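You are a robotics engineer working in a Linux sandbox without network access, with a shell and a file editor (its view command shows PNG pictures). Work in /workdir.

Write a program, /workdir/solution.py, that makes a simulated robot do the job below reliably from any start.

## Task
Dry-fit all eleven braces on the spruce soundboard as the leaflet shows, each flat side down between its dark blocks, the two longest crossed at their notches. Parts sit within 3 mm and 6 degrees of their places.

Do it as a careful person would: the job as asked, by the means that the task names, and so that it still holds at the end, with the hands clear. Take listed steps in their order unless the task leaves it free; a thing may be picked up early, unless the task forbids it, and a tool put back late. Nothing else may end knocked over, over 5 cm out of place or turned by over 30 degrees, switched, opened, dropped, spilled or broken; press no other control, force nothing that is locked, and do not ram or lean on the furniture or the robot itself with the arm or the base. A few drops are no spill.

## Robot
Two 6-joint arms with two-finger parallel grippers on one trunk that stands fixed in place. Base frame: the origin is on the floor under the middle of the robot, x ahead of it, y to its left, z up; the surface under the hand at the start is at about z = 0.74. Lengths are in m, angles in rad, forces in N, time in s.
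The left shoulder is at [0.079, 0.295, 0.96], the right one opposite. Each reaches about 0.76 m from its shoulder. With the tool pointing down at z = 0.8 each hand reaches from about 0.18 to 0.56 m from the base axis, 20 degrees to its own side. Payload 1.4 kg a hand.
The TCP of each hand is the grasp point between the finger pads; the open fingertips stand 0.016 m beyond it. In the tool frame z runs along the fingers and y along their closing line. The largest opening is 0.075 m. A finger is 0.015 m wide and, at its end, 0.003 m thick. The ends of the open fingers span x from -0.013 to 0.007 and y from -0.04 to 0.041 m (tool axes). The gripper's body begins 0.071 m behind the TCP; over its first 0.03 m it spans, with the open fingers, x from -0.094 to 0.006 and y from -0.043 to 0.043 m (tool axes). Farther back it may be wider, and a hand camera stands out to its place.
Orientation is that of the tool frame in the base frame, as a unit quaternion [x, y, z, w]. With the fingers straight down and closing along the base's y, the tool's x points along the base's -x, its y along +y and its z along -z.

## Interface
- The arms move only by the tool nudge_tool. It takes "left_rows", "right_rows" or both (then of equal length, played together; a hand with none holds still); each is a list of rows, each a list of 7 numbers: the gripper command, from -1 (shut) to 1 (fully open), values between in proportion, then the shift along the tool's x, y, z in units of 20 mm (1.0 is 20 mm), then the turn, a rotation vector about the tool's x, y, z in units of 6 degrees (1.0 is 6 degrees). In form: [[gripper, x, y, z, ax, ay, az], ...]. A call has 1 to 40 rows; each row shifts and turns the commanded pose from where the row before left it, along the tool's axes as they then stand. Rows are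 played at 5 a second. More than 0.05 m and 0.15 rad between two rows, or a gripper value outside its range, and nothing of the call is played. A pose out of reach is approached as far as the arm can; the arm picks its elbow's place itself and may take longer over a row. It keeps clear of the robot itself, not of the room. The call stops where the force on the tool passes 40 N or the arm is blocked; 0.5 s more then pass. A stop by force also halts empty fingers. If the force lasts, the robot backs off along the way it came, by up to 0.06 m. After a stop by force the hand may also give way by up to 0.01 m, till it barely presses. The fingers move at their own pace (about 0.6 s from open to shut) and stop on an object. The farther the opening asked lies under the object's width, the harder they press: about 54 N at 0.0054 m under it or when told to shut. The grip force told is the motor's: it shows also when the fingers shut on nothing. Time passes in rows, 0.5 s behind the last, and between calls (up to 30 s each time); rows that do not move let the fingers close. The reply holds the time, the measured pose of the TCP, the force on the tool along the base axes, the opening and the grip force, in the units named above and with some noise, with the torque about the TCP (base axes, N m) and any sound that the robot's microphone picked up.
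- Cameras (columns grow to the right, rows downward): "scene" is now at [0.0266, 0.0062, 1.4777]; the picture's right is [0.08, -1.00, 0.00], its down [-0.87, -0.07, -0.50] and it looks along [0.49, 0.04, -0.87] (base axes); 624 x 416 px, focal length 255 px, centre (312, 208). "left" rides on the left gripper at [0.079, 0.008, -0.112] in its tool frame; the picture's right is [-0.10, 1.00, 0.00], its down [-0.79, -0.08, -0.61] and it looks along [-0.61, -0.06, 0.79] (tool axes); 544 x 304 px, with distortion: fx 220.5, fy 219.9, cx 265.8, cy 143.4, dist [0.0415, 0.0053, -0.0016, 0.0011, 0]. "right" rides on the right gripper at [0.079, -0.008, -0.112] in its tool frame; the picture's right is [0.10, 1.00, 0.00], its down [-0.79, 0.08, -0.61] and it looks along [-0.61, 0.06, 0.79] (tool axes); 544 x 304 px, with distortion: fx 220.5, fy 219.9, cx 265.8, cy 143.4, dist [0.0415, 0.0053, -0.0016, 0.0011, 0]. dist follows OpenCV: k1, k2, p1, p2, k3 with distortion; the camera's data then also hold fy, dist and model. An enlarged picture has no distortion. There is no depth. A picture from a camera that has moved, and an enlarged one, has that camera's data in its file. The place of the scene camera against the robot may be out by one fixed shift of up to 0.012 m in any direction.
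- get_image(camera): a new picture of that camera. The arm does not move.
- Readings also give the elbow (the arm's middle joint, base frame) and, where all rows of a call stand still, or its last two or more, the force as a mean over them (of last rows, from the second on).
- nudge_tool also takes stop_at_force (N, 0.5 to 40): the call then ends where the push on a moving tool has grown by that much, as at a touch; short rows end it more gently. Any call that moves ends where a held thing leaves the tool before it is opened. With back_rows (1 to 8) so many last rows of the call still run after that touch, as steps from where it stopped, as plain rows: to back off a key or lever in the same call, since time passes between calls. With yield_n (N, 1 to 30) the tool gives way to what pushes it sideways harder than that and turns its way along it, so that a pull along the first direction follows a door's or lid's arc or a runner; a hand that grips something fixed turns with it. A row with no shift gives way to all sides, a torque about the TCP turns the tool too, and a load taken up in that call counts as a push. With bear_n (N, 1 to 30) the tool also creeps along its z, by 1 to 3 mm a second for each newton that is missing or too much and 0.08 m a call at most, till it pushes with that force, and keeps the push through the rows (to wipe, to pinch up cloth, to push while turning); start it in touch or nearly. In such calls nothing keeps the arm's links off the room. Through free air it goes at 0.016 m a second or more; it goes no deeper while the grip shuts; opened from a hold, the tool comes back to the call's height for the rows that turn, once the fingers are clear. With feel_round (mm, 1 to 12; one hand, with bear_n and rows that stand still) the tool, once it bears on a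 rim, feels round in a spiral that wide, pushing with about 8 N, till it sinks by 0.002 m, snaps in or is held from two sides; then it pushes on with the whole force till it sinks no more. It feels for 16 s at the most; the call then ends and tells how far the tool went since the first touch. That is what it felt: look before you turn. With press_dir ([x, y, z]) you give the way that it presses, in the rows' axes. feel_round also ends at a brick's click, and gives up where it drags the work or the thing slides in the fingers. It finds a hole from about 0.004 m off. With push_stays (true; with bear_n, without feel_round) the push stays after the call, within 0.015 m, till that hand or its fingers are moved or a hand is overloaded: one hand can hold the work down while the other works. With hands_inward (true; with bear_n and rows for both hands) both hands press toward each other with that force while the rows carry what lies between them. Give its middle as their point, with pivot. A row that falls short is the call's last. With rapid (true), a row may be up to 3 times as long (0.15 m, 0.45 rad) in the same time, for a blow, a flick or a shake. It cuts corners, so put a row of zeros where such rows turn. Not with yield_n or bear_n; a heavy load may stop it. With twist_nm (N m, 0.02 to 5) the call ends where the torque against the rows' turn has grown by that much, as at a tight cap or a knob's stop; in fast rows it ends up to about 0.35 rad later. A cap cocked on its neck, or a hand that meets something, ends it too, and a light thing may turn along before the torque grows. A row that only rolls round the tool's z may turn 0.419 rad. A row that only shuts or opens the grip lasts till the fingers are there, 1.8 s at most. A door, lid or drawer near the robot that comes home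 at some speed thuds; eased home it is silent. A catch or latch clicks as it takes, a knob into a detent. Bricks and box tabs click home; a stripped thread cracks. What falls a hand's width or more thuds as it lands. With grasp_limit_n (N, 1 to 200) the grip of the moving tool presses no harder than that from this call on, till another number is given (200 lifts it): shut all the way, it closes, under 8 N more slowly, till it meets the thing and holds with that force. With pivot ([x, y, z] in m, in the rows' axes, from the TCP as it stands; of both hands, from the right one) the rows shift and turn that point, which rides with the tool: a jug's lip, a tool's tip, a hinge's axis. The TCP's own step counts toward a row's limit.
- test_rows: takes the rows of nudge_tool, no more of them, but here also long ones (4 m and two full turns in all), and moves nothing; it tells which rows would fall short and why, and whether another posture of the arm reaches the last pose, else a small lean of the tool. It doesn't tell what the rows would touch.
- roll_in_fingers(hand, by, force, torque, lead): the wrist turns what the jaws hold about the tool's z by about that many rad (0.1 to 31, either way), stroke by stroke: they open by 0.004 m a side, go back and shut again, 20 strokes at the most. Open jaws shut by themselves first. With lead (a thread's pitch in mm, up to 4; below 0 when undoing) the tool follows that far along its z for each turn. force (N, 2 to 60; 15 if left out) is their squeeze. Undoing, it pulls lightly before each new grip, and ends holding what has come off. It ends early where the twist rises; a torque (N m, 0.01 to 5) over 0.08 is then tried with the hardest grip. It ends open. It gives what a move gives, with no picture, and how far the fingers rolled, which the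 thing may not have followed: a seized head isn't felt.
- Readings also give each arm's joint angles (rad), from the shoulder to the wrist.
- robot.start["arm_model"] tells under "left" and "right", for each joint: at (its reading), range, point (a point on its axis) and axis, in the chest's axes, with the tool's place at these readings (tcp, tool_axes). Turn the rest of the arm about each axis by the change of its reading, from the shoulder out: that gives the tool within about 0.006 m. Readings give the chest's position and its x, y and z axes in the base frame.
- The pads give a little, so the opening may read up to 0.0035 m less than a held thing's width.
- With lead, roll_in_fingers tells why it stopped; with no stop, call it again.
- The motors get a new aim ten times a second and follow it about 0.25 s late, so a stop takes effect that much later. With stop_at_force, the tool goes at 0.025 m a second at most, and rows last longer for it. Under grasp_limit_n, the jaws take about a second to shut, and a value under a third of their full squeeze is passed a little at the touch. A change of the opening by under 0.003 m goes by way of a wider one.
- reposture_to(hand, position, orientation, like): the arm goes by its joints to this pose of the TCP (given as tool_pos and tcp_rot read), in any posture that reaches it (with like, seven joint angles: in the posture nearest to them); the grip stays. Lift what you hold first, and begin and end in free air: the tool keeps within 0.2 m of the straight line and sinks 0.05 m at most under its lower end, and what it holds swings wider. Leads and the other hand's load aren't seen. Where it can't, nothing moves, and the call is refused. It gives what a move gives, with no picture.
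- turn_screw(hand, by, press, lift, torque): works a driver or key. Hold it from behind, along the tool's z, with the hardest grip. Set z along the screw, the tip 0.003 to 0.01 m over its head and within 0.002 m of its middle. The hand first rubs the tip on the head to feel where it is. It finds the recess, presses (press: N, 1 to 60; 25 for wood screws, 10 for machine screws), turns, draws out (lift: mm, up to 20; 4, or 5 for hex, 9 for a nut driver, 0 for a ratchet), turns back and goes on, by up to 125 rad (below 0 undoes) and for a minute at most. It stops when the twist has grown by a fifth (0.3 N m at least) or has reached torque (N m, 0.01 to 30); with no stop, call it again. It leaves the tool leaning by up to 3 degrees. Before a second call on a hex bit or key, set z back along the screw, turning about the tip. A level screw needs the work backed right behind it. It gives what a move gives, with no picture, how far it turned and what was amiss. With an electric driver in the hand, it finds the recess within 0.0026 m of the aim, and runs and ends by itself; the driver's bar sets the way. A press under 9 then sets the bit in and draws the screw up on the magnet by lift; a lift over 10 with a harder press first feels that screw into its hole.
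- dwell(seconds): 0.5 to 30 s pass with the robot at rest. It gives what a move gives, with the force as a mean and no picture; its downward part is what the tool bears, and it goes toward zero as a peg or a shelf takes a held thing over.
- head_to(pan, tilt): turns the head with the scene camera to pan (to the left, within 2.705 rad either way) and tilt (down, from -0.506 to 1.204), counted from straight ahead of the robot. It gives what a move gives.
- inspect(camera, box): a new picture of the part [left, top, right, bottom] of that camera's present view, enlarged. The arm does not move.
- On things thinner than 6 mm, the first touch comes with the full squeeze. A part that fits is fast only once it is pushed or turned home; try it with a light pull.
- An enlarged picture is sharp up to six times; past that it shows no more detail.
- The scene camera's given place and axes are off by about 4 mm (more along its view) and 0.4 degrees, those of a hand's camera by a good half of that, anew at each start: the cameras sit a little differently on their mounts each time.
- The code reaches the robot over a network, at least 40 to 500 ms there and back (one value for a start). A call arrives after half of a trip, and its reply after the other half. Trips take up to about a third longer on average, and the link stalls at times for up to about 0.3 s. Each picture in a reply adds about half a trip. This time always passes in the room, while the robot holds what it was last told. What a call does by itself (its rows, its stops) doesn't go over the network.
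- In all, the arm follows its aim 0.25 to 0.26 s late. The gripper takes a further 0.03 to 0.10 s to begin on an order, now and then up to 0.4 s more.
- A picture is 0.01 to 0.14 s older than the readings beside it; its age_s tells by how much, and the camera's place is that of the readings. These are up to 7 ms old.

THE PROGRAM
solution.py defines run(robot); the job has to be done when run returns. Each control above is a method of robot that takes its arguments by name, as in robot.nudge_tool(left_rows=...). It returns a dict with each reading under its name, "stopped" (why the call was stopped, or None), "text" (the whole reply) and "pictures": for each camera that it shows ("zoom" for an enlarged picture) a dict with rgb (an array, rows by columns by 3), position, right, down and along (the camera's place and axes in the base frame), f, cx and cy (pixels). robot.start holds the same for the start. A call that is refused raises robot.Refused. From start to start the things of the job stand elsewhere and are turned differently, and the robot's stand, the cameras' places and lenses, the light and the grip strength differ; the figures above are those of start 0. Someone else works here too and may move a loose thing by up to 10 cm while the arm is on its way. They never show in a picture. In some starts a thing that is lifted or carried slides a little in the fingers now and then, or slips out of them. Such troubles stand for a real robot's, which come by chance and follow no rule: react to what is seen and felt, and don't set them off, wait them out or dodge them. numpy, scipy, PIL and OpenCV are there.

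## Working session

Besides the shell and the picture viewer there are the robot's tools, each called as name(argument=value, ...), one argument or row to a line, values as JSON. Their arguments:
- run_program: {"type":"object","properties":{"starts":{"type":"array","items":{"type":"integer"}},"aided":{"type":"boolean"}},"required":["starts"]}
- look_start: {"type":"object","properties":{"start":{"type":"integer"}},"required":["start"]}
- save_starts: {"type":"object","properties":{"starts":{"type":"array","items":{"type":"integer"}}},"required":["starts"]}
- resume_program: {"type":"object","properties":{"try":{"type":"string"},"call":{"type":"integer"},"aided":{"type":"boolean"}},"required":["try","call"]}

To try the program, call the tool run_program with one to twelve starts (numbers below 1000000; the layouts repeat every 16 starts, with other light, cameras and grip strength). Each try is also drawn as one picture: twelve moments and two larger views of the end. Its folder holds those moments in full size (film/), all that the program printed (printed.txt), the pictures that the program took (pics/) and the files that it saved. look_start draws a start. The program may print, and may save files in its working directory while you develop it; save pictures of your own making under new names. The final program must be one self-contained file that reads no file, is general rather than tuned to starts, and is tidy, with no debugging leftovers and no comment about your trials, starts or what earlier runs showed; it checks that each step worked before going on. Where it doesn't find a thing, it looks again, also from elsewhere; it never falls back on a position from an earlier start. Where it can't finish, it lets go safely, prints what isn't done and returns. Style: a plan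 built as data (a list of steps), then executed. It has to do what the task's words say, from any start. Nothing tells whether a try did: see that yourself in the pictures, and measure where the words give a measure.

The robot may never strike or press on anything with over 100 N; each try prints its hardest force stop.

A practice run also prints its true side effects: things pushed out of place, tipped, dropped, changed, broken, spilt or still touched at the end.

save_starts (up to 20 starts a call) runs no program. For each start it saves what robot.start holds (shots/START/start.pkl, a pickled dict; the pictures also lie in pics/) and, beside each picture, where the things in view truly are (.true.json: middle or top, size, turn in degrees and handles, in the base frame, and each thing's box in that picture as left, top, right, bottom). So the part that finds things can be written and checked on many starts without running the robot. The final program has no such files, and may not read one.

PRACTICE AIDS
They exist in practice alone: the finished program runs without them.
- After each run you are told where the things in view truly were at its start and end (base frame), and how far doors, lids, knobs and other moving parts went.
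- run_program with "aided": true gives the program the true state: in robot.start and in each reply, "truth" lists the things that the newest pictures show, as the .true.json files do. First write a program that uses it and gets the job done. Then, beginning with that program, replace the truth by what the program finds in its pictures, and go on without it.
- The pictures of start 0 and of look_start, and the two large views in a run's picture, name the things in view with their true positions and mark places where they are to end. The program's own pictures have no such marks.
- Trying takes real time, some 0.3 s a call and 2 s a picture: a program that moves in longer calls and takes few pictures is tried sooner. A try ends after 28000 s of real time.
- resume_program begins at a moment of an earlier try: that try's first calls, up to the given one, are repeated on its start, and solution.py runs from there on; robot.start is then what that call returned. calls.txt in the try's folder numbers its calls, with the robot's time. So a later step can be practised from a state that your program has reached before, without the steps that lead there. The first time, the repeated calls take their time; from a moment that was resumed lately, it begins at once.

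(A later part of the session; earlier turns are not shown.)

```bash
cd /workdir && ls && wc -l src/*.py dev/hooks.py && cat mk.sh && ls runs && df -h . | tail -1
```

```text
dev
mk.sh
pics
runs
shots
solution.py
src
start0
   209 src/a_kin.py
   276 src/b_fit.py
   198 src/c_shapes.py
   405 src/d_survey.py
   391 src/e_arm.py
   332 src/f_plan.py
   506 src/g_work.py
    99 dev/hooks.py
  2416 total
# sh mk.sh [dev files...] : build solution.py
cat src/*.py "$@" > solution.py && python3 -c "import ast;ast.parse(open('solution.py').read())" && wc -l solution.py
010_start0
010_start3
010_start9
011_start0
011_start9
012_start0
012_start12
012_start17
012_start3
012_start5
012_start7
013_start0
013_start3
013_start5
013_start7
014_start7
015_start0
015_start7
016_start0
017_start3
017_start4
018_start0
018_start1
018_start10
018_start11
018_start12
018_start15
018_start2
018_start3
018_start5
018_start6
018_start7
018_start8
/dev/vda        252G  2.1G   80G   3% /
```

```bash
cd /workdir && cat src/g_work.py
```

```text
# ---------------------------------------------------------------- doing the work

def viewpoints(arm, bench, random, count):
    """Tool poses over the soundboard whose views together tell most about an arm's errors."""
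    blocks, bulk, ground = apply(bench.soundboard, BLOCKS.middles), arm.bulk(), bench.relief().widened(0.02)
    poses = []
    for _ in range(4000):
        at = apply(bench.soundboard, random.uniform((-0.2, -0.25, 0), (0.15, 0.25, 0)))
        out = at - arm.model.shoulder[:3, 3]
        heading, pitch, roll = random.uniform((-1.8, -0.3, -0.3), (1.8, 0.7, 0.3))
        T = pose(tool_turn(math.atan2(out[1], out[0]) + heading, pitch, roll), at)
        T = shifted(T, (random.uniform(0.815, 0.86) - apply(T, bulk)[:, 2].min()) * EZ)
        X, points = apply(inv(T @ arm.model.mount), blocks), apply(T, bulk)
        seen = (np.abs(X[:, :2]) < X[:, 2:] * (1.1, 0.6)).all(1) & (X[:, 2] < 0.35)
        if seen.sum() >= 24 and arm.model.strain(T) < 0.2 and (points[:, 2] > ground.at(points) + 0.03).all():
            poses.append(T)
            if len(poses) == 200:
                break
    lessons = [arm.model.camera(inverse(arm.hand, T)[0], np.zeros(6))[1] / ArmModel.SCATTER[:, None] for T in poses]
    covariance, chosen = arm.model.covariance, []
    for _ in range(min(count, len(poses))):
        best = np.argmax([np.linalg.slogdet(np.eye(6) + J @ covariance @ J.T)[1] for J in lessons])
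        J = lessons.pop(best)
        chosen.append(poses.pop(best))
        covariance = np.linalg.inv(np.linalg.inv(covariance) + J.T @ J)
    return sorted(chosen, key=lambda T: inverse(arm.hand, T)[0][5])


def side_view(arm, bench, brace, here, random):
    """A tool pose, near the pose here, from which the hand's camera sees a brace's flank."""
    points, bulk = apply(brace.T, brace.shape.middles[::3]), arm.bulk()
    changes = random.normal(size=(1500, 6)) * (0.08, 0.08, 0, 0.25, 0.25, 0.7)
    poses = np.tile(here, (len(changes), 1, 1))
    poses[:, :3, :3] = Rotation.from_rotvec(changes[:, 3:]).as_matrix() @ here[:3, :3]
    poses[:, :3, 3] += changes[:, :3]
    poses[:, 2, 3] += arm.CRUISE_Z - apply_each(poses, bulk)[..., 2].min(1)
    cameras = poses @ arm.model.mount
    X = apply_each(np.linalg.inv(cameras), points)
    right, down = np.abs(X[..., 0]) / X[..., 2], X[..., 1] / X[..., 2]
    seen = (X[..., 2] > 0) & (right < 1.1) & (down > -0.56) & (down < np.clip(right - 0.6, -0.22, 0.5))
    eye = apply(inv(brace.shape.footing(brace.T)[0]), cameras[:, :3, 3])
    flank = np.minimum(np.abs(unit(eye[:, 1:])[:, 0]), 0.75)
    worth = (seen * (seen[:, :1] + 1) * (seen[:, -1:] + 1) / np.maximum(X[..., 2], 0.15)).mean(1) * flank
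    around = apply_each(poses, bulk)
    costs = arm.model.strain(poses) + np.linalg.norm(changes * (3, 3, 0, 0.5, 0.5, 0.3), axis=1) - 0.15 * worth
    costs[(around[..., 2] < bench.ground.widened(0.02).at(around) + 0.02).any(1)] = np.inf
    return poses[costs.argmin()] if costs.min() < np.inf else here


def lookout(arms, bench, place, random):
    """An arm, and a tool pose from which its camera looks down on a place; None if there is none."""
    angles = random.uniform((-math.pi, -0.5, -0.3), (math.pi, 0.5, 0.3), (400, 3))
    poses, found = np.array([pose(R) for R in itertools.starmap(tool_turn, angles)]), []
    for arm in arms:
        cameras, placed = poses @ arm.model.mount, poses.copy()
        placed[:, :3, 3] = place - apply_each(cameras, np.array([[0, -0.11, 0.27]]))[:, 0]
        around = apply_each(placed, arm.bulk())
        clear = (around[..., 2] > np.maximum(bench.ground.widened(0.02).at(around) + 0.02, arm.CRUISE_Z)).all(1)
        found += [(arm, T) for T in placed[clear & (arm.model.strain(placed) < 0.5)]]
    return found[random.integers(len(found))] if found else None


class Inspector:
    """Finds out from pictures where the hands are, and how a brace lies or is held."""
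    SLIDES = np.array([0, 6, -6, 13, -13, 21, -21, 31, -31]) * DEG

    def __init__(self, eyes, arms, bench):
        self.eyes, self.arms, self.bench = eyes, arms, bench

    def align(self, view, reaches):
        """Lays a view on the blocks that it shows. False if they are not where they were."""
        loads = view.paint([solid for arm in self.arms.values() for solid in arm.load_solids()], 5)
        blocks = self.bench.blocks_in(view, hidden=view.hidden | loads)
        for spread in (None, (4 * MM, 4 * MM, 3 * MM, 0.02, 0.02, 0.02)):
            if spread:
                hunt([blocks], view.camera, np.minimum(spread, 4 * np.sqrt(np.diag(view.camera.covariance))))
            fit([blocks], reaches)
            if blocks.share() >= 0.5:
                return True
            view.camera.undo_fit()
            if len(blocks.miss) < 40:
                return True
        return False

    def view_from(self, arm):
        """A view from a hand. The blocks in it, if any, tell where the hand is."""
        view = self.eyes.hand(arm)
        view.aligned = self.align(view, [6, 3, 2, 2])
        return view

    def view_from_head(self, shape, T):
        """A close view from the scene camera, trusted the less the farther it is from the blocks."""
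        view = self.eyes.scene(apply(T, shape.corners), 1500.0)
        astray = MM + 0.003 * np.linalg.norm(T[:3, 3] - self.bench.soundboard[:3, 3])
        view.camera = Body(view.T, on_table(astray, 0.001))
        view.aligned = self.align(view, [5, 3, 2])
        return view

    def view_across(self, watcher, shape, T):
        """A close view from the side, by the camera of the hand that waits."""
        blocks = apply(self.bench.soundboard, BLOCKS.middles)
        nearest = blocks[np.argsort(np.linalg.norm(blocks - T[:3, 3], axis=1))[:24]]
        view = self.eyes.hand(watcher, np.vstack([apply(T, shape.corners), nearest]))
        view.aligned = self.align(view, [12, 8, 5, 3, 2])
        if view.aligned:
            watcher.trust(view.camera)
        return view

    def locate(self, arm, brace, views):
        """Finds how exactly a brace lies, from a view from the head and from views from the hand, the last one new."""
        shape, relief = brace.shape, self.bench.relief(brace)
        footing, lies = shape.footing(brace.T)
        ray = views[0].T[:3, 3] - footing[:3, 3]

        def trial(body, reaches, credit):
            sightings = [Sighting(view.taken_by(view.camera.as_fitted()), shape, body, relief) for view in views]
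            fit(sightings, reaches)
            return likeness(sightings) + credit, sightings

        trials = [trial(seated_body(shape, seat), [3, 2, 2], 0.12) for seat in self.bench.seats_near(brace)]
        for rise, quarter in itertools.product((0, 8 * MM), (lies + np.arange(4)) % 4):
            body = resting_body(shape, shifted(footing, ray * rise / ray[2]) @ shape.rolled(quarter), 5 * MM, 3 * MM)
            trials.append(trial(body, [8, 5, 3, 2, 2], -shape.DOUBTS[quarter]))
        sightings = max(trials, key=lambda outcome: outcome[0])[1]
        fit(sightings, [2])
        if likeness(sightings[1:]) < 0.45 or sightings[-1].belied():
            brace.T, brace.last_place = None, footing[:3, 3]
            raise Setback(f"the {shape.name} does not lie where it was")
        arm.trust(sightings[-1].view.camera)
        brace.T = sightings[0].body.T

    def look_in_hand(self, arm, slides=SLIDES):
        """Finds how the brace sits in the fingers, and where the hand is. False if the pictures do not tell."""
        shape, T, watcher = arm.load.shape, arm.T @ arm.hold, self.arms[OTHER[arm.hand]]
        views = [self.view_from(arm), self.view_from_head(shape, T), self.view_across(watcher, shape, T)]
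        if arm.has_lost_load():
            raise Setback(f"the {shape.name} slipped out of the fingers")
        if sum(not view.aligned for view in views) > 1:
            raise Setback("the soundboard is not where it was")
        views[2].hidden |= views[2].paint([solid for brace in self.bench.lying() for solid in brace.solids()], 1)
        pads = pose((arm.hold @ inv(shape.rolled(gripped_quarter(arm.hold))))[:3, :3], PAD_POINT)
        relief = self.bench.relief()

        def trial(slide, spread, reaches):
            copies = [view.taken_by(view.camera.as_fitted()) for view in views if view.aligned or view is views[0]]
            grip = Body(inv(arm.model.mount) @ pads @ pose(rot(slide * EY)), spread, copies[0].camera)
            body = Body(inv(pads) @ arm.hold, parent=grip)
            sightings = [Sighting(view, shape, body, relief) for view in copies]
            fit(sightings, reaches)
            return sightings

        best = trial(0, [3 * MM, 1.5 * MM, 1.5 * MM, 0.02, 0.025, 0.006], [7, 4, 3, 2, 2])
        if evidence(best[1:]) < 15 + 0.25 * sum(len(sighting.miss) for sighting in best[1:]):
            slid = [trial(slide, [8 * MM, 1.5 * MM, 4 * MM, 0.02, 0.08, 0.006], [14, 9, 6, 4, 3, 2]) for slide in slides]
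            best = max([best] + slid, key=lambda sightings: evidence(sightings) + 6 * (sightings is best))
        fit(best, [2])
        if any(sighting.belied() for sighting in best):
            return False
        arm.trust(best[0].view.camera)
        arm.hold = inv(arm.T) @ best[0].body.T
        return True


class Workshop:
    """The robot at the bench. The actions that steps name are its methods."""
    TRIES = 12
    # A brace that has landed on its blocks is drawn to and fro till it drops in: along it, across it and round.
    GROPING = np.array([(0, -4, 0), (0, 4, 1.5), (4, 0, -1.5), (-4, 0, 0), (0, -5, -1.5), (0, 5, 0)]) * (MM, MM, DEG)
    BEARING, PULLS = 3.0, (0.6, 1.2, 1.8, 2.4)  # Newtons.

    def __init__(self, robot):
        link = Link(robot)
        self.arms = {hand: Arm(link, hand) for hand in HANDS}
        self.bench = Bench()
        self.eyes = Eyes(link, self.arms, self.bench)
        self.inspector = Inspector(self.eyes, self.arms, self.bench)
        self.random = np.random.default_rng(0)
        self.spruce = {hand: [] for hand in HANDS}  # Its colour in each hand's camera.
        self.setbacks = 0

    # ------------------------------------------------------------ executing a plan

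    def perform(self, steps):
        for step in steps:
            getattr(self, step.action)(*step.details)

    def accomplish(self, step):
        """Performs a step till it has worked. False if it never does."""
        setback = None
        for self.setbacks in range(self.TRIES):
            try:
                if setback:
                    self.recover(setback)
                self.perform([step])
                return True
            except Setback as error:
                setback = error
                print(f"setback: {setback}")
        return False

    def recover(self, setback):
        """Gets the hands clear and empty, and the knowledge of the table up to date."""
        for arm in self.arms.values():
            if arm.has_lost_load():
                arm.load.held, arm.load.last_place, arm.load = False, (arm.T @ arm.hold)[:3, 3], None
            arm.rise()
            arm.anchor()
        if not isinstance(setback, Rethink):
            self.survey()
        for arm in self.arms.values():
            if arm.load is not None:
                self.perform(self.steps_to_unload(arm))
                self.survey()

    def travel(self, arm, goal):
        """Takes one arm to a pose, after the other has made way."""
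        self.arms[OTHER[arm.hand]].park(self.bench.ground)
        arm.travel(goal, self.bench.ground)

    # ------------------------------------------------------------ looking

    def get_ready(self):
        self.eyes.turn_head(0.0, 1.0)
        for arm in self.arms.values():
            arm.anchor()
        self.survey()

    def survey(self):
        """Takes the arms aside and finds the soundboard and the braces anew."""
        self.stand_clear()
        if self.eyes.wide is None or not self.bench.update(self.eyes.scene()):
            self.eyes.turn_head(*self.random.uniform((-0.15, 0.9), (0.15, 1.1)))
            raise Setback("the soundboard is not to be seen")

    def stand_clear(self):
        for arm in sorted(self.arms.values(), key=lambda arm: arm.load is not None):
            arm.park(self.bench.ground)

    def calibrate(self, arm):
        """Learns an arm's errors from its camera's views of the blocks."""
        soundboard = self.bench.soundboard
        arm.model.forget()
        for T in viewpoints(arm, self.bench, self.random, 12):
            self.travel(arm, shifted(T, 0.02 * (len(arm.model.samples) < 3) * EZ))
            view = self.eyes.hand(arm)
            view.camera = Body(view.T, [0.03] * 3 + [0.15] * 3)
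            blocks = self.bench.blocks_in(view)
            hunt([blocks], view.camera, 1.3 * arm.model.doubt(*arm.state()) + MM)
            fit([blocks], [5, 3, 2, 2])
            if blocks.share() > 0.7:
                arm.model.learn(*arm.state(), view.T, view.camera.covariance)
                self.spruce[arm.hand] += self.bench.spruce_colours(view)
        self.survey()
        if np.linalg.norm(offset(soundboard, self.bench.soundboard) * [1, 1, 1, 0, 0, 0.2]) > MM:
            raise Rethink("the soundboard was moved while it served as the measure")
        if len(arm.model.samples) < 8:
            raise Rethink(f"the {arm.hand} camera did not find the soundboard often enough")

    def search(self, brace):
        """Looks for a missing brace with the hands' cameras: round where it last was, then all over the table."""
        places = [(x, y, TRAY_Z) for y in np.linspace(-0.56, 0.56, 6) for x in (0.3, 0.5, 0.7)]
        if brace.last_place is not None:
            near = brace.last_place[:2] + self.random.normal(size=(6, 2)) * np.linspace(0, 0.08, 6)[:, None]
            places = [(x, y, TRAY_Z) for x, y in near] + places
        for arm in self.arms.values():
            arm.opening = arm.WIDEST
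        for arm, T in filter(None, (lookout(self.arms.values(), self.bench, place, self.random) for place in places)):
            self.travel(arm, T)
            self.bench.find_braces(self.inspector.view_from(arm), self.spruce[arm.hand])
            if brace.T is not None:
                return
        raise Setback(f"the {brace.shape.name} is nowhere to be seen")

    def approach(self, arm, brace, T):
        """Goes to above the tool pose T, looking at a brace on the way. Returns T as it follows that brace."""
        views, seemed = [self.inspector.view_from_head(brace.shape, brace.T)], brace.T
        arm.opening = arm.WIDEST
        for station in (side_view(arm, self.bench, brace, arm.lifted(T), self.random), arm.lifted(T)):
            self.travel(arm, station)
            views.append(self.inspector.view_from(arm))
        was_loose = brace in self.bench.loose()
        self.inspector.locate(arm, brace, views)
        if was_loose and brace not in self.bench.loose() or np.linalg.norm(offset(seemed, brace.T)[3:]) > 25 * DEG:
            raise Rethink(f"the {brace.shape.name} lies otherwise than it seemed")
        return brace.T @ inv(seemed) @ T

    # ------------------------------------------------------------ handling

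    def pick_up(self, brace, pick):
        arm = pick.arm
        ready, room = self.approach(arm, brace, brace.T @ pick.ready), Room(self.bench.relief(brace))
        brace.attempts += 1
        if not room.admits(arm, ready, pick.span + 3 * MM):
            raise Rethink(f"the chosen grip on the {brace.shape.name} does not fit")
        arm.opening = room.opening(ready, pick.span)
        arm.settle(shifted(ready, (brace.shape.height + 10 * MM) * EZ))
        arm.creep(shifted(ready, MM * EZ), 2 * MM)
        arm.home_in(ready, MM)
        if pick.span > pick.width + 2 * MM:
            arm.creep(brace.T @ pick.grip, MM, -0.5 * self.BEARING * EZ)
        self.close_on(brace, pick, brace.T @ pick.grip)
        arm.rise()
        brace.attempts = 0

    def close_on(self, brace, pick, goal):
        arm = pick.arm
        arm.set_opening(0)
        if not arm.grips(pick.width):
            arm.set_opening(max(pick.span, arm.sense("finger_gap")) + 8 * MM)
            raise Setback(f"the fingers did not get hold of the {brace.shape.name}")
        arm.load, arm.hold = brace, squared(brace.shape, inv(arm.T) @ goal @ pick.hold)
        brace.T, brace.held = None, True

    def let_go(self, arm, T):
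        """Opens the fingers a little round a brace that rests at T, and draws them up and away."""
        brace, width = arm.load, arm.load.shape.across(gripped_quarter(arm.hold))[0]
        arm.relax()
        arm.set_opening(Room(self.bench.relief()).opening(shifted(arm.T, 2 * MM * EZ), width))
        arm.load, brace.T, brace.held = None, T, False
        arm.rise()

    def put_down(self, arm, T):
        self.travel(arm, arm.lifted(T @ inv(arm.hold)))
        planned = carrying(arm.load.shape, T, arm.hold)
        self.inspector.look_in_hand(arm)
        goal = carrying(arm.load.shape, T, arm.hold)
        if not Room(self.bench.relief()).admits(arm, goal, arm.sense("finger_gap")):
            goal = planned
        arm.settle(shifted(goal, 0.025 * EZ))
        arm.creep(shifted(goal, 3 * MM * EZ), 2 * MM)
        arm.creep(goal, MM, -self.BEARING * EZ)
        self.let_go(arm, T)

    def insert(self, arm, seat):
        """Lowers the held brace between its blocks, lets go once it is down, and checks that it sits."""
        brace = arm.load
        self.travel(arm, arm.lifted(carrying(brace.shape, seat, arm.hold)))
        for _ in range(3):
            if self.lower(arm, seat):
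                break
            arm.rise()
        else:
            raise Setback(f"the {brace.shape.name} does not go down between its blocks")
        self.let_go(arm, seat)
        arm.set_opening(arm.WIDEST)
        above = self.inspector.view_from(arm)
        self.travel(arm, side_view(arm, self.bench, brace, arm.aim, self.random))
        self.inspector.locate(arm, brace, [self.inspector.view_from_head(brace.shape, seat), above, self.inspector.view_from(arm)])
        if not sits(brace.shape, brace.T, seat):
            raise Setback(f"the {brace.shape.name} does not sit between its blocks")
        brace.T = seat

    def lower(self, arm, seat):
        """One try to bring the held brace down into its seat. True if it is down.

        The short cross brace first straddles the long one beside its notch, which guides it lengthwise.
        """
        shape, room = arm.load.shape, Room(self.bench.relief())
        landing = seat @ pose(None, np.array([0, 6, 5]) * MM * (shape is SHORT_CROSS))

        def look():
            if not (self.inspector.look_in_hand(arm) and room.admits(arm, carrying(shape, seat, arm.hold), shape.width)):
                raise Rethink(f"the {shape.name} needs a new grip")

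        look()
        arm.settle(carrying(shape, shifted(landing, 22 * MM * EZ), arm.hold))
        look()
        arm.creep(carrying(shape, landing, arm.hold), 1.5 * MM)
        self.bear_down(arm, seat, landing)
        for _ in range(2):
            if standing_off(arm, seat)[2] > 12 * MM:
                break
            self.grope(arm, seat)
            self.inspector.look_in_hand(arm, slides=())
            if standing_off(arm, seat)[2] < 1.8 * MM:
                return True
        return False

    def bear_down(self, arm, seat, T, pull=np.zeros(3)):
        """Presses the held brace lightly on what it rests on, aiming it at the pose T as seen from above."""
        T = shifted(T, (seat[2, 3] + max(standing_off(arm, seat)[2] - MM, 0) - T[2, 3]) * EZ)
        point = apply(arm.hold, bearing_point(arm.load.shape))
        arm.creep(carrying(arm.load.shape, T, arm.hold), 0.7 * MM, pull - self.BEARING * EZ, point)

    def grope(self, arm, seat):
        """Draws the held brace over its seat, each time pulling harder till the friction yields, until it is down."""
        for along, across, turn in self.GROPING:
            start = standing_off(arm, seat)
            if start[2] < 1.3 * MM:
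                return
            if along and arm.load.shape is SHORT_CROSS:
                continue
            target = np.array([along, across, start[2]])
            way = unit(target - start)
            for pull in self.PULLS:
                self.bear_down(arm, seat, seat @ pose(rot(turn * EZ), target), pull * seat[:3, :3] @ way)
                left = target - standing_off(arm, seat)
                if left[2] > 1.2 * MM or left @ way < MM:
                    break
            self.bear_down(arm, seat, seat)

    def hand_over(self, giver, T, pick):
        brace, taker = giver.load, pick.arm
        self.travel(giver, T @ inv(giver.hold))
        planned = giver.hold
        if not self.inspector.look_in_hand(giver) or np.linalg.norm(offset(planned, giver.hold) * [1, 1, 1, 0.05, 0.05, 0.05]) > 5 * MM:
            raise Rethink(f"the {brace.shape.name} needs a new grip")
        goal = giver.T @ giver.hold @ pick.grip
        taker.opening = pick.width + 0.024
        taker.travel(goal @ STAND_OFF, self.bench.ground, giver)
        try:
            taker.settle(between(goal, goal @ STAND_OFF, 0.6))
            taker.creep(goal, 2.5 * MM)
            taker.home_in(goal, MM)
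            self.close_on(brace, pick, goal)
            giver.set_opening(giver.sense("finger_gap") + 0.02)
            giver.load = None
        finally:
            leaving = giver if giver.load is None else taker
            leaving.load, leaving.opening = None, max(leaving.opening, 0.025)
            leaving.glide(leaving.aim @ STAND_OFF, 8 * MM)
        giver.travel(giver.lifted(giver.parking), self.bench.ground, taker)

    def nudge(self, brace, arm, start, end):
        """Slides a brace along the table with the shut fingers, which go from start to end."""
        shift = (end - start)[:3, 3]
        start = pose(start[:3, :3], self.approach(arm, brace, start)[:3, 3])
        arm.opening = 0.0
        arm.settle(shifted(start, 0.025 * EZ))
        arm.creep(start, 1.5 * MM)
        arm.creep(shifted(start, shift), 2 * MM)
        arm.rise()
        brace.attempts = 0

    # ------------------------------------------------------------ the job

    def fit_brace(self, slot):
        """Seats a brace in this slot, after any brace before it that has come out again."""
        for _ in range(8):
            due = [s for s in LEAFLET_ORDER[:LEAFLET_ORDER.index(slot) + 1] if not self.bench.seated_in(s)]
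            if not due:
                return
            steps = self.steps_toward(due[0])
            self.perform(steps)
            if steps[-1].action != "search":
                self.survey()
        raise Setback(f"the {slot.shape.name} gets no nearer to its place")

    def planner(self, brace, slot):
        return Planner(self.arms, self.bench, brace, slot, self.random, 0.4 * self.setbacks)

    def steps_toward(self, slot):
        options = []
        for brace in self.bench.loose():
            if brace.shape is slot.shape:
                obstacle = self.bench.first_to_clear(brace, slot)
                option = (self.planner(obstacle, None) if obstacle else self.planner(brace, slot)).from_table()
                options.append(option and Option(option.cost + Planner.DETOUR_COST * bool(obstacle), option.steps))
        if any(options):
            return cheapest(options).steps
        for brace in self.bench.missing():
            if brace.shape is slot.shape:
                return [Step("search", (brace,))]
        raise Setback(f"the hands cannot get at the {slot.shape.name}")

    def steps_to_unload(self, arm):
        """Steps that put the held brace on a free spot. If it has turned far in the fingers, the table turns it back."""
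        shape = arm.load.shape
        slot = next((s for s in LEAFLET_ORDER if s.shape is shape and not self.bench.seated_in(s)), None)
        planner, usual = self.planner(arm.load, slot), grips(shape, gripped_quarter(arm.hold))[0]
        nearest = min(usual, key=lambda G: np.linalg.norm(offset(G, inv(arm.hold)) * [20, 20, 20, 1, 1, 1]))
        for arm.hold in (arm.hold, inv(nearest)):
            option = planner.onto_spot(arm, arm.hold)
            if option:
                return option.steps
        raise Setback(f"there is no free spot for the {shape.name}")

    def let_go_anywhere(self):
        """The last resort for a brace that is still held: lowers it on whatever lies over the table's middle."""
        for arm in self.arms.values():
            if arm.load is not None:
                shape, middle = arm.load.shape, self.bench.soundboard[:3, 3]
                spots = [pose(rot(yaw * EZ), middle + (x, y, 0)) @ shape.rolled(gripped_quarter(arm.hold))
                         for x, y, yaw in self.random.uniform((-0.1, -0.3, -math.pi), (0, 0.3, math.pi), (300, 3))]
                poses = carrying(shape, spots, arm.hold)
                self.travel(arm, arm.lifted(poses[arm.model.strain(poses).argmin()]))
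                points = apply(arm.T, arm.bulk())
                arm.creep(shifted(arm.T, (self.bench.relief().at(points) - points[:, 2]).max() * EZ), 2 * MM)
                self.let_go(arm, arm.T @ arm.hold)

    def undone(self):
        return [slot.shape.name for slot in LEAFLET_ORDER if not self.bench.seated_in(slot)]


def run(robot):
    workshop = Workshop(robot)
    plan = [Step("get_ready", ())]
    plan += [Step("calibrate", (arm,)) for arm in workshop.arms.values()]
    plan += [Step("fit_brace", (slot,)) for slot in LEAFLET_ORDER]
    if not all(workshop.accomplish(step) for step in plan):
        for step in (Step("let_go_anywhere", ()), Step("stand_clear", ())):
            workshop.accomplish(step)
    undone = workshop.undone()
    print("Not fitted: " + ", ".join(undone) if undone else "All eleven braces sit between their blocks.")
```

```bash
cd /workdir && cat src/e_arm.py
```

```text
# ---------------------------------------------------------------- the arms

class Setback(Exception):
    """A step did not go as planned; the job goes on from a fresh look at the table."""


class Rethink(Setback):
    """A closer look has overtaken the plan; the job goes on from what that look has shown."""


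class Link:
    """The line to the robot, with its latest readings."""

    def __init__(self, robot):
        self.robot, self.readings, self.first_pictures = robot, dict(robot.start), robot.start["pictures"]

    def call(self, control, **arguments):
        try:
            reply = getattr(self.robot, control)(**arguments)
        except self.robot.Refused as refusal:
            raise Setback(f"{control} was refused: {refusal}") from refusal
        self.readings.update(reply)
        return reply


def camera_pose(picture):
    return pose(orthonormal(np.column_stack([picture["right"], picture["down"], picture["along"]])),
                picture["position"])


class ArmModel:
    """Where a hand truly is for given readings, learnt from its camera's views of the soundboard.

    Its numbers, six to a row: the shoulder's pose error; for each joint its offset, its sag under load,
    its lag behind the command and its play under load; and the camera's pose error on its mount.
    """
    USUAL = np.array([[0, 0, 0, 0, -14, 0], [0, 0, 0, 0, 0, 0], [0, 0.8, 0, 5.2, 9.7, 0],
                      [-4, -0.7, 0, -0.5, -1.4, -0.9], [0, 0, 0, 1.5, 0, 3], [0, 0, 0, 0, 0, 0]]).ravel() * 1e-3
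    SPREAD = np.array([[12, 10, 8, 6, 8, 10], [10, 10, 10, 40, 40, 50], [0.1, 0.4, 0.7, 1, 2, 5],
                       [1.5, 1, 1, 1, 1, 1], [0.1, 0.1, 0.1, 2, 2, 2], [2.5, 2.5, 4, 5, 4, 4]]).ravel() * 1e-3
    SCATTER = np.array([0.4, 0.4, 0.4, 1.5, 1.5, 1.5]) * 1e-3
    PLANNING, WORKING, PASSING = (0.07, 4 * MM), (0.025, MM), (0.02, -15 * MM)  # Least joint room and stretch left.

    def __init__(self, hand, mount):
        self.hand, self.told_mount = hand, mount
        self.shoulder = pose(None, SHOULDER_AT * [1, SIDE[hand], 1])
        self.forget()

    def forget(self):
        self.samples, self.covariance = [], np.diag(self.SPREAD ** 2)
        self.adopt(self.USUAL)

    def adopt(self, numbers):
        self.numbers = numbers
        self.base = self.shoulder @ motion(numbers[:6]) @ inv(self.shoulder)
        self.per_joint = numbers[6:30].reshape(4, 6)
        self.mount = self.told_mount @ motion(numbers[30:])

    def causes(self, q, lead):
        torques = gravity_torques(*arm_frames(self.hand, q))
        return np.array([np.ones(6), torques, np.tanh(lead / 0.004), np.tanh(torques / 0.03)])

    def true_joints(self, q, lead=np.zeros(6)):
        return q + (self.per_joint * self.causes(q, lead)).sum(0)

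    def tool(self, q, lead=np.zeros(6)):
        return self.base @ forward(self.hand, self.true_joints(q, lead))

    def joints_for(self, T):
        """The joint readings at which the tool truly has the pose T."""
        q = wanted = inverse(self.hand, inv(self.base) @ T)[0]
        for _ in range(2):
            q = q + wanted - self.true_joints(q)
        return q

    def strain(self, poses, margins=PLANNING):
        """For true tool poses: 0 where the arm is at ease, more near its limits, infinite beyond them."""
        q, stretch = inverse(self.hand, inv(self.base) @ poses)
        room = joint_room(q - self.per_joint[0])
        strain = np.clip(1 - room / 0.3, 0, 1) ** 2 + np.clip(1 - stretch / 0.025, 0, 1) ** 2
        room = np.min([room, 4 * off_trunk(poses), 1.3 + SIDE[self.hand] * q[..., 0], 2.67 - q[..., 2]], 0)
        return np.where((room > margins[0]) & (stretch > margins[1]), strain, np.inf)

    def camera(self, q, lead):
        """The camera's pose, and how it changes (in its own axes) with each of the model's numbers."""
        T, joints, axes = arm_frames(self.hand, self.true_joints(q, lead))
        C = T @ self.mount

        def twists(points, directions):
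            return np.hstack([np.cross(directions, C[:3, 3] - points) @ C[:3, :3], directions @ C[:3, :3]]).T

        shifts = np.vstack([C[:3, :3].T, np.zeros((3, 3))])
        columns = [shifts, twists(self.shoulder[:3, 3], np.eye(3))]
        columns += [twists(joints, axes) * cause for cause in self.causes(q, lead)] + [np.eye(6)]
        return self.base @ C, np.hstack(columns)

    def doubt(self, q, lead):
        """The spread of the camera's predicted pose."""
        J = self.camera(q, lead)[1]
        return np.sqrt(np.diag(J @ self.covariance @ J.T) + self.SCATTER ** 2)

    def learn(self, q, lead, seen, covariance):
        self.samples.append((q, lead, seen, np.linalg.inv(covariance + np.diag(self.SCATTER ** 2))))
        for _ in range(3):
            H, g = np.diag(self.SPREAD ** -2), (self.USUAL - self.numbers) / self.SPREAD ** 2
            for q, lead, seen, weight in self.samples:
                C, J = self.camera(q, lead)
                miss = offset(C, seen)
                weight = weight / math.sqrt(1 + (miss @ weight @ miss / 30))
                H, g = H + J.T @ weight @ J, g + J.T @ weight @ miss
            self.covariance = np.linalg.inv(H)
            self.adopt(self.numbers + self.covariance @ g)


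class Arm:
    """One arm, moved by true poses of its tool."""
    ROW_UNITS = np.array([0.02] * 3 + [6 * DEG] * 3)
    SHAKE = np.array([0.45, 1.3, -1.3, 1.0, 0.8, 0.8])  # How a tremor that frees the joints is shared among them.
    TREMOR = 0.013
    MOST_URGE = np.array([0.008, 0.028, 0.016, 0.016, 0.012, 0.01])
    STIFFNESS = np.array([80, 80, 80, 10, 10, 10])  # N m per rad.
    WIDEST = 0.075
    CRUISE_Z = 0.80
    SQUEEZE = 25

    def __init__(self, link, hand):
        self.link, self.hand, side = link, hand, SIDE[hand]
        self.model = ArmModel(hand, inv(self.as_read()) @ camera_pose(link.first_pictures[hand]))
        self.command, self.random = self.as_read(), np.random.default_rng(0)
        self.urge = np.zeros(6)  # What is added to the joints' commands against friction and weight.
        self.opening = self.WIDEST
        self.drift = np.eye(4)  # What the latest look adds to the model.
        self.load = self.hold = None  # The brace in the fingers, and its pose in the tool's axes.
        self.parking = pose(tool_turn(-0.3 * side, 0.8, -0.1 * side), (0.18, 0.57 * side, 0.94))

    def sense(self, name):
        return self.link.readings[f"{self.hand}_{name}"]

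    def as_read(self):
        return pose(Rotation.from_quat(self.sense("tcp_rot")).as_matrix(), self.sense("tool_pos"))

    def state(self):
        """The joint readings, and how far the command is ahead of them."""
        q = inverse(self.hand, self.as_read())[0]
        return q, inverse(self.hand, self.command)[0] - q

    @property
    def T(self):
        return self.drift @ self.model.tool(*self.state())

    @property
    def aim(self):
        return self.drift @ self.model.tool(inverse(self.hand, self.command)[0] - self.urge)

    def joints_for(self, T):
        return self.model.joints_for(inv(self.drift) @ T)

    def solids(self):
        hand = [apply(self.T, solid) for solid in HAND_SOLIDS + finger_solids(self.sense("finger_gap"))]
        limbs = limb_solids(self.hand, self.model.true_joints(*self.state()))
        return hand + [apply(self.model.base, solid) for solid in limbs]

    def load_solids(self):
        return [apply(self.T @ self.hold, solid) for solid in self.load.shape.solids] if self.load else []

    def limbs_at(self, T):
        """Points all over the arm, without its hand, when the tool has the pose T."""
        return apply(self.model.base, filled(limb_solids(self.hand, inverse(self.hand, inv(self.model.base) @ T)[0])))

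    def bulk(self):
        """Points all over the hand and its load, in the tool's axes."""
        points = [filled(HAND_SOLIDS), *finger_solids(max(self.opening, 0.015))]
        if self.load is not None:
            points.append(apply(self.hold, np.vstack([self.load.shape.corners, self.load.shape.middles])))
        return np.vstack(points)

    def lifted(self, T):
        """The pose T, raised to where hand and load are clear of the work, even if the load should tilt a little."""
        overhang = np.linalg.norm(apply(self.hold, self.load.shape.ends), axis=1).max() if self.load else 0
        return shifted(T, max(self.CRUISE_Z + 0.2 * overhang - apply(T, self.bulk())[:, 2].min(), 0) * EZ)

    def trust(self, camera):
        """Goes by the pose in which a look has found the hand's camera."""
        self.drift = camera.T @ inv(self.model.tool(*self.state()) @ self.model.mount)

    def anchor(self):
        """In free air: makes the pose that the robot holds as its command the one that is reckoned with here."""
        q = inverse(self.hand, self.command)[0]
        self.link.call("reposture_to", hand=self.hand, position=self.command[:3, 3].tolist(),
                       orientation=Rotation.from_matrix(self.command[:3, :3]).as_quat().tolist(),
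                       like=[float(angle) for angle in joints_as_read(self.hand, q)])

    def play(self, joint_rows, **options):
        """Plays one row for each set of joint angles, or more where the step is too long for one."""
        stops = [self.command] + [forward(self.hand, np.clip(q, JOINT_LOW + 0.01, JOINT_HIGH - 0.01)) for q in joint_rows]
        stops = [T for a, b in zip(stops, stops[1:]) for T in self.line(a, b, 0.036)]
        for first in range(0, len(stops), 40):
            rows, reached = [], self.command
            for T in stops[first:first + 40]:
                row = np.round(offset(reached, T) / self.ROW_UNITS, 2)
                reached = reached @ motion(row * self.ROW_UNITS)
                rows.append([round(2 * self.opening / self.WIDEST - 1, 2), *row.tolist()])
            reply = self.link.call("nudge_tool", **{self.hand + "_rows": rows}, **options)
            if reply["stopped"] or "out of reach" in reply["text"]:
                self.command, self.urge = self.as_read(), np.zeros(6)
                raise Setback(reply["stopped"] or f"a pose was out of the {self.hand} arm's reach")
            self.command = reached

    def set_opening(self, opening):
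        self.opening = float(opening)
        self.play([inverse(self.hand, self.command)[0]] * 5, grasp_limit_n=self.SQUEEZE)

    def relax(self):
        """Stops pressing on whatever the tool touches."""
        self.urge = np.zeros(6)
        self.play([self.state()[0]])

    def grips(self, width):
        """Whether the shut fingers hold something of that width."""
        return max(width - 4 * MM, 1.5 * MM) < self.sense("finger_gap") < width + 1.5 * MM

    def has_lost_load(self):
        return self.load is not None and (self.sense("finger_gap") < 1.5 * MM or self.opening > 0)

    def line(self, start, goal, pace):
        """Poses along the straight way, pace (m) apart."""
        change = offset(start, goal)
        count = int(max(np.linalg.norm(change[:3]) / pace, np.linalg.norm(change[3:]) / (4 * pace))) + 1
        return [between(start, goal, (i + 1) / count) for i in range(count)]

    def follow(self, poses, tremor=0.0, more_urge=0.0):
        """Goes through poses. A tremor (rad) keeps the joints from sticking, so that they follow closely."""
        swings = np.outer(tremor * (-1.0) ** np.arange(len(poses)), self.SHAKE)
        self.play(np.array([self.joints_for(T) for T in poses]) + self.urge + more_urge + swings)

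    def glide(self, goal, pace=0.015):
        self.follow(self.line(self.aim, goal, pace))

    def creep(self, goal, pace=MM, force=np.zeros(3), point=FINGERTIP):
        """Goes straight and slowly, under a slight tremor, while a point of the tool comes to push with a force."""
        T, joints, axes = arm_frames(self.hand, self.joints_for(goal))
        urge = np.cross(axes, apply(T, point) - joints) @ force / self.STIFFNESS
        start, count = self.aim, max(len(self.line(self.aim, goal, pace)), 4)
        parts = np.r_[np.linspace(0, 1, count + 1)[1:], np.ones(7)]
        self.follow([between(start, goal, part) for part in parts],
                    self.TREMOR * np.r_[np.ones(count + 3), 0.75, 0.5, 0.25, 0], np.outer(parts, urge - self.urge))
        self.urge = urge

    def settle(self, goal):
        """Comes to rest on a pose in free air, under a tremor that dies away."""
        poses, self.urge = self.line(self.aim, goal, 0.01), np.zeros(6)
        self.follow(poses + [goal] * 16, np.r_[np.zeros(len(poses)), np.linspace(0.028, 0.006, 15), 0])

    def home_in(self, goal, within=0.8 * MM):
        """In free air: works off what the joints' friction has left of the way to a pose."""
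        points = np.vstack([FINGERTIP] + ([apply(self.hold, self.load.shape.ends)] if self.load else []))
        for _ in range(8):
            miss = np.abs((apply(self.T, points) - apply(goal, points)) * [1, 1, 0.65]).max()
            if miss < within:
                return
            lag = self.joints_for(goal) - self.joints_for(self.T)
            self.urge = np.clip(self.urge + 0.8 * lag, -self.MOST_URGE, self.MOST_URGE)
            self.follow([goal] * 4, np.array([0.006, 0.005, 0.003, 0]))
            within *= 1.08
        if miss > 3 * MM:
            raise Setback(f"something holds up the {self.hand} hand")

    def swing(self, start, goal, detour):
        """Poses of a level swing about the shoulder from start to goal, with a detour of the joints on the way."""
        q0, q1 = (inverse(self.hand, T)[0] for T in (start, goal))
        tilts = [pose(rot(-(q[0] + q[5]) * EZ) @ T[:3, :3]) for q, T in ((q0, start), (q1, goal))]
        bulk, poses = self.bulk(), []
        lows = [apply(T, bulk)[:, 2].min() for T in (start, goal)]
        for part in np.linspace(0, 1, int((np.abs(q1 - q0) + 3 * np.abs(detour)) @ [10, 8, 8, 3, 3, 6]) + 2):
            q, out = q0 + part * (q1 - q0), min(1.0, 2 * math.sin(math.pi * part))
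            R = rot((q[0] + q[5]) * EZ) @ between(*tilts, part)[:3, :3]
            T = pose(R, apply(forward(self.hand, q), WRIST_IN_TOOL) - R @ WRIST_IN_TOOL)
            T = forward(self.hand, inverse(self.hand, T)[0] + out * detour)
            short = np.interp(part, (0, 1), lows) - apply(T, bulk)[:, 2].min()
            poses.append(shifted(T, (max(short, 0) if detour.any() else short) * EZ))
        return [start] + poses[1:-1] + [goal]

    def travel(self, goal, ground, other=None):
        """Goes up, across and down to a pose, clear of what stands on the table and of the other arm, if given."""
        self.drift = np.eye(4)
        start, end, bulk = self.lifted(self.aim), self.lifted(goal), self.bulk()
        neighbour = other and cKDTree(np.vstack([apply(other.T, other.bulk()), other.limbs_at(other.T)]))

        def is_clear(poses):
            points = apply_each(poses, bulk)
            clear = self.model.strain(poses, ArmModel.PASSING) < np.inf
            clear &= (points[..., 2] > ground.at(points) + 0.01).all(1)
            if neighbour:
                clear &= neighbour.query(points, distance_upper_bound=0.02)[0].min(1) > 0.015
            return clear[1:-1].all()

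        for size in np.linspace(0, 1, 400):
            across = self.swing(start, end, self.random.normal(size=6) * math.sqrt(size) * (0, 0.5, 0.5, 0.4, 0.3, 0.6))
            if is_clear(np.array(across)):
                stops, self.urge = [self.aim] + across + [goal], np.zeros(6)
                paces = [0.01] + [0.02 if self.load else 0.03] * (len(across) - 1) + [0.012]
                self.follow([T for a, b, pace in zip(stops, stops[1:], paces) for T in self.line(a, b, pace)])
                return
        raise Setback(f"no clear way for the {self.hand} arm")

    def rise(self):
        """Goes straight up, slowly at first, till hand and load are clear."""
        start, self.urge = self.aim, np.zeros(6)
        top = self.lifted(start)
        if top[2, 3] > start[2, 3] + 0.02:
            self.follow(self.line(start, shifted(start, 0.022 * EZ), 2 * MM), self.TREMOR)
        self.glide(top, 8 * MM)

    def park(self, ground):
        """Goes out of the other arm's way and of the scene camera's view, to where its camera sees the soundboard."""
        if np.linalg.norm(offset(self.T, self.lifted(self.parking))) > 0.1:
            self.opening = 0.0 if self.load else 0.03
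            self.travel(self.lifted(self.parking), ground)
            self.anchor()


# ---------------------------------------------------------------- the cameras

class Eyes:
    """Takes pictures and marks in them what the robot itself hides."""
    TABLE = box((0.17, -0.76, TABLE_Z), (0.9, 0.76, TABLE_Z))

    def __init__(self, link, arms, bench):
        self.link, self.arms, self.bench = link, arms, bench
        self.wide = None

    def turn_head(self, pan, tilt):
        self.link.call("head_to", pan=pan, tilt=tilt)
        self.wide = self.link.call("get_image", camera="scene")["pictures"]["scene"]

    def enlarged(self, camera, corners):
        return self.link.call("inspect", camera=camera, box=np.ravel(corners).tolist())["pictures"]["zoom"]

    def stitched(self, points, f):
        """A scene picture with the focal length f that covers the points, put together from enlarged parts."""
        X = apply(inv(camera_pose(self.wide)), points)
        centre, size = np.array([self.wide["cx"], self.wide["cy"]]), np.array(self.wide["rgb"].shape[1::-1])
        zoom, overlap = f / self.wide["f"], 8
        pixels, whole = np.clip(self.wide["f"] * X[:, :2] / X[:, 2:] + centre, 0, size) * zoom, np.floor(size * zoom)
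        low, high = pixels.min(0), pixels.max(0)
        counts = np.maximum(np.ceil((high - low) / size - 0.2), 1).astype(int)
        span = np.minimum(counts * (size - overlap) + overlap, whole).astype(int)
        origin = np.round(np.clip((low + high - span) / 2, 0, whole - span))
        rgb, centre = np.zeros((span[1], span[0], 3), np.uint8), centre * zoom - origin
        for x in np.round(np.linspace(0, span[0] - size[0], counts[0])):
            for y in np.round(np.linspace(0, span[1] - size[1], counts[1])):
                corner = origin + [x, y]
                part = self.enlarged("scene", np.array([corner, corner + size]) / zoom)
                scale = f / part["f"]
                shift = centre - 0.5 - scale * (np.array([part["cx"], part["cy"]]) - 0.5)
                cv2.warpAffine(part["rgb"], np.column_stack([scale * np.eye(2), shift]), tuple(span.tolist()), rgb,
                               cv2.INTER_LINEAR, cv2.BORDER_TRANSPARENT)
        return dict(part, rgb=rgb, f=f, cx=centre[0], cy=centre[1])

    def scene(self, points=TABLE, f=1200.0):
        picture = self.stitched(points, f)
        told = Body(camera_pose(picture))
        if self.bench.scene_error is None:
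            view = View(picture, Body(np.eye(4), [4 * MM, 4 * MM, 8 * MM, 0.007, 0.007, 0.007], told))
        else:
            view = View(picture, Body(self.bench.scene_error, parent=told))
        view.hidden = view.paint([solid for arm in self.arms.values() for solid in arm.solids()], 3)
        return view

    def hand(self, arm, points=None):
        """A view from an arm's own camera, once it is at rest: the whole, or enlarged round the points."""
        plain = self.link.first_pictures[arm.hand]
        span = size = np.array(plain["rgb"].shape[1::-1], float)
        low = np.zeros(2)
        if points is not None:
            X = apply(inv(arm.T @ arm.model.mount), points)
            lens = np.array([[plain["f"], 0, plain["cx"]], [0, plain["f"], plain["cy"]], [0, 0, 1]], float)
            pixels = cv2.projectPoints(X, np.zeros(3), np.zeros(3), lens, np.array(plain["dist"], float))[0][:, 0]
            span = size * np.clip(1.1 * (np.ptp(pixels, axis=0) / size).max(), 1 / 5.5, 1)
            low = np.clip((pixels.min(0) + pixels.max(0) - span) / 2, 0, size - span)
        for _ in range(4):
            before = arm.as_read()
            picture = self.enlarged(arm.hand, [low, low + span])
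            if np.linalg.norm(offset(before, arm.as_read()) * [1, 1, 1, 0.1, 0.1, 0.1]) < MM:
                break
        view = View(picture, Body(arm.T @ arm.model.mount, 2 * arm.model.doubt(*arm.state())))
        own = [apply(arm.T, solid) for solid in finger_solids(arm.sense("finger_gap")) + [PALM]]
        view.hidden = view.paint(own, 3 if points is None else 7 * view.f / plain["f"]) | view.paint(self.arms[OTHER[arm.hand]].solids(), 3)
        return view
```

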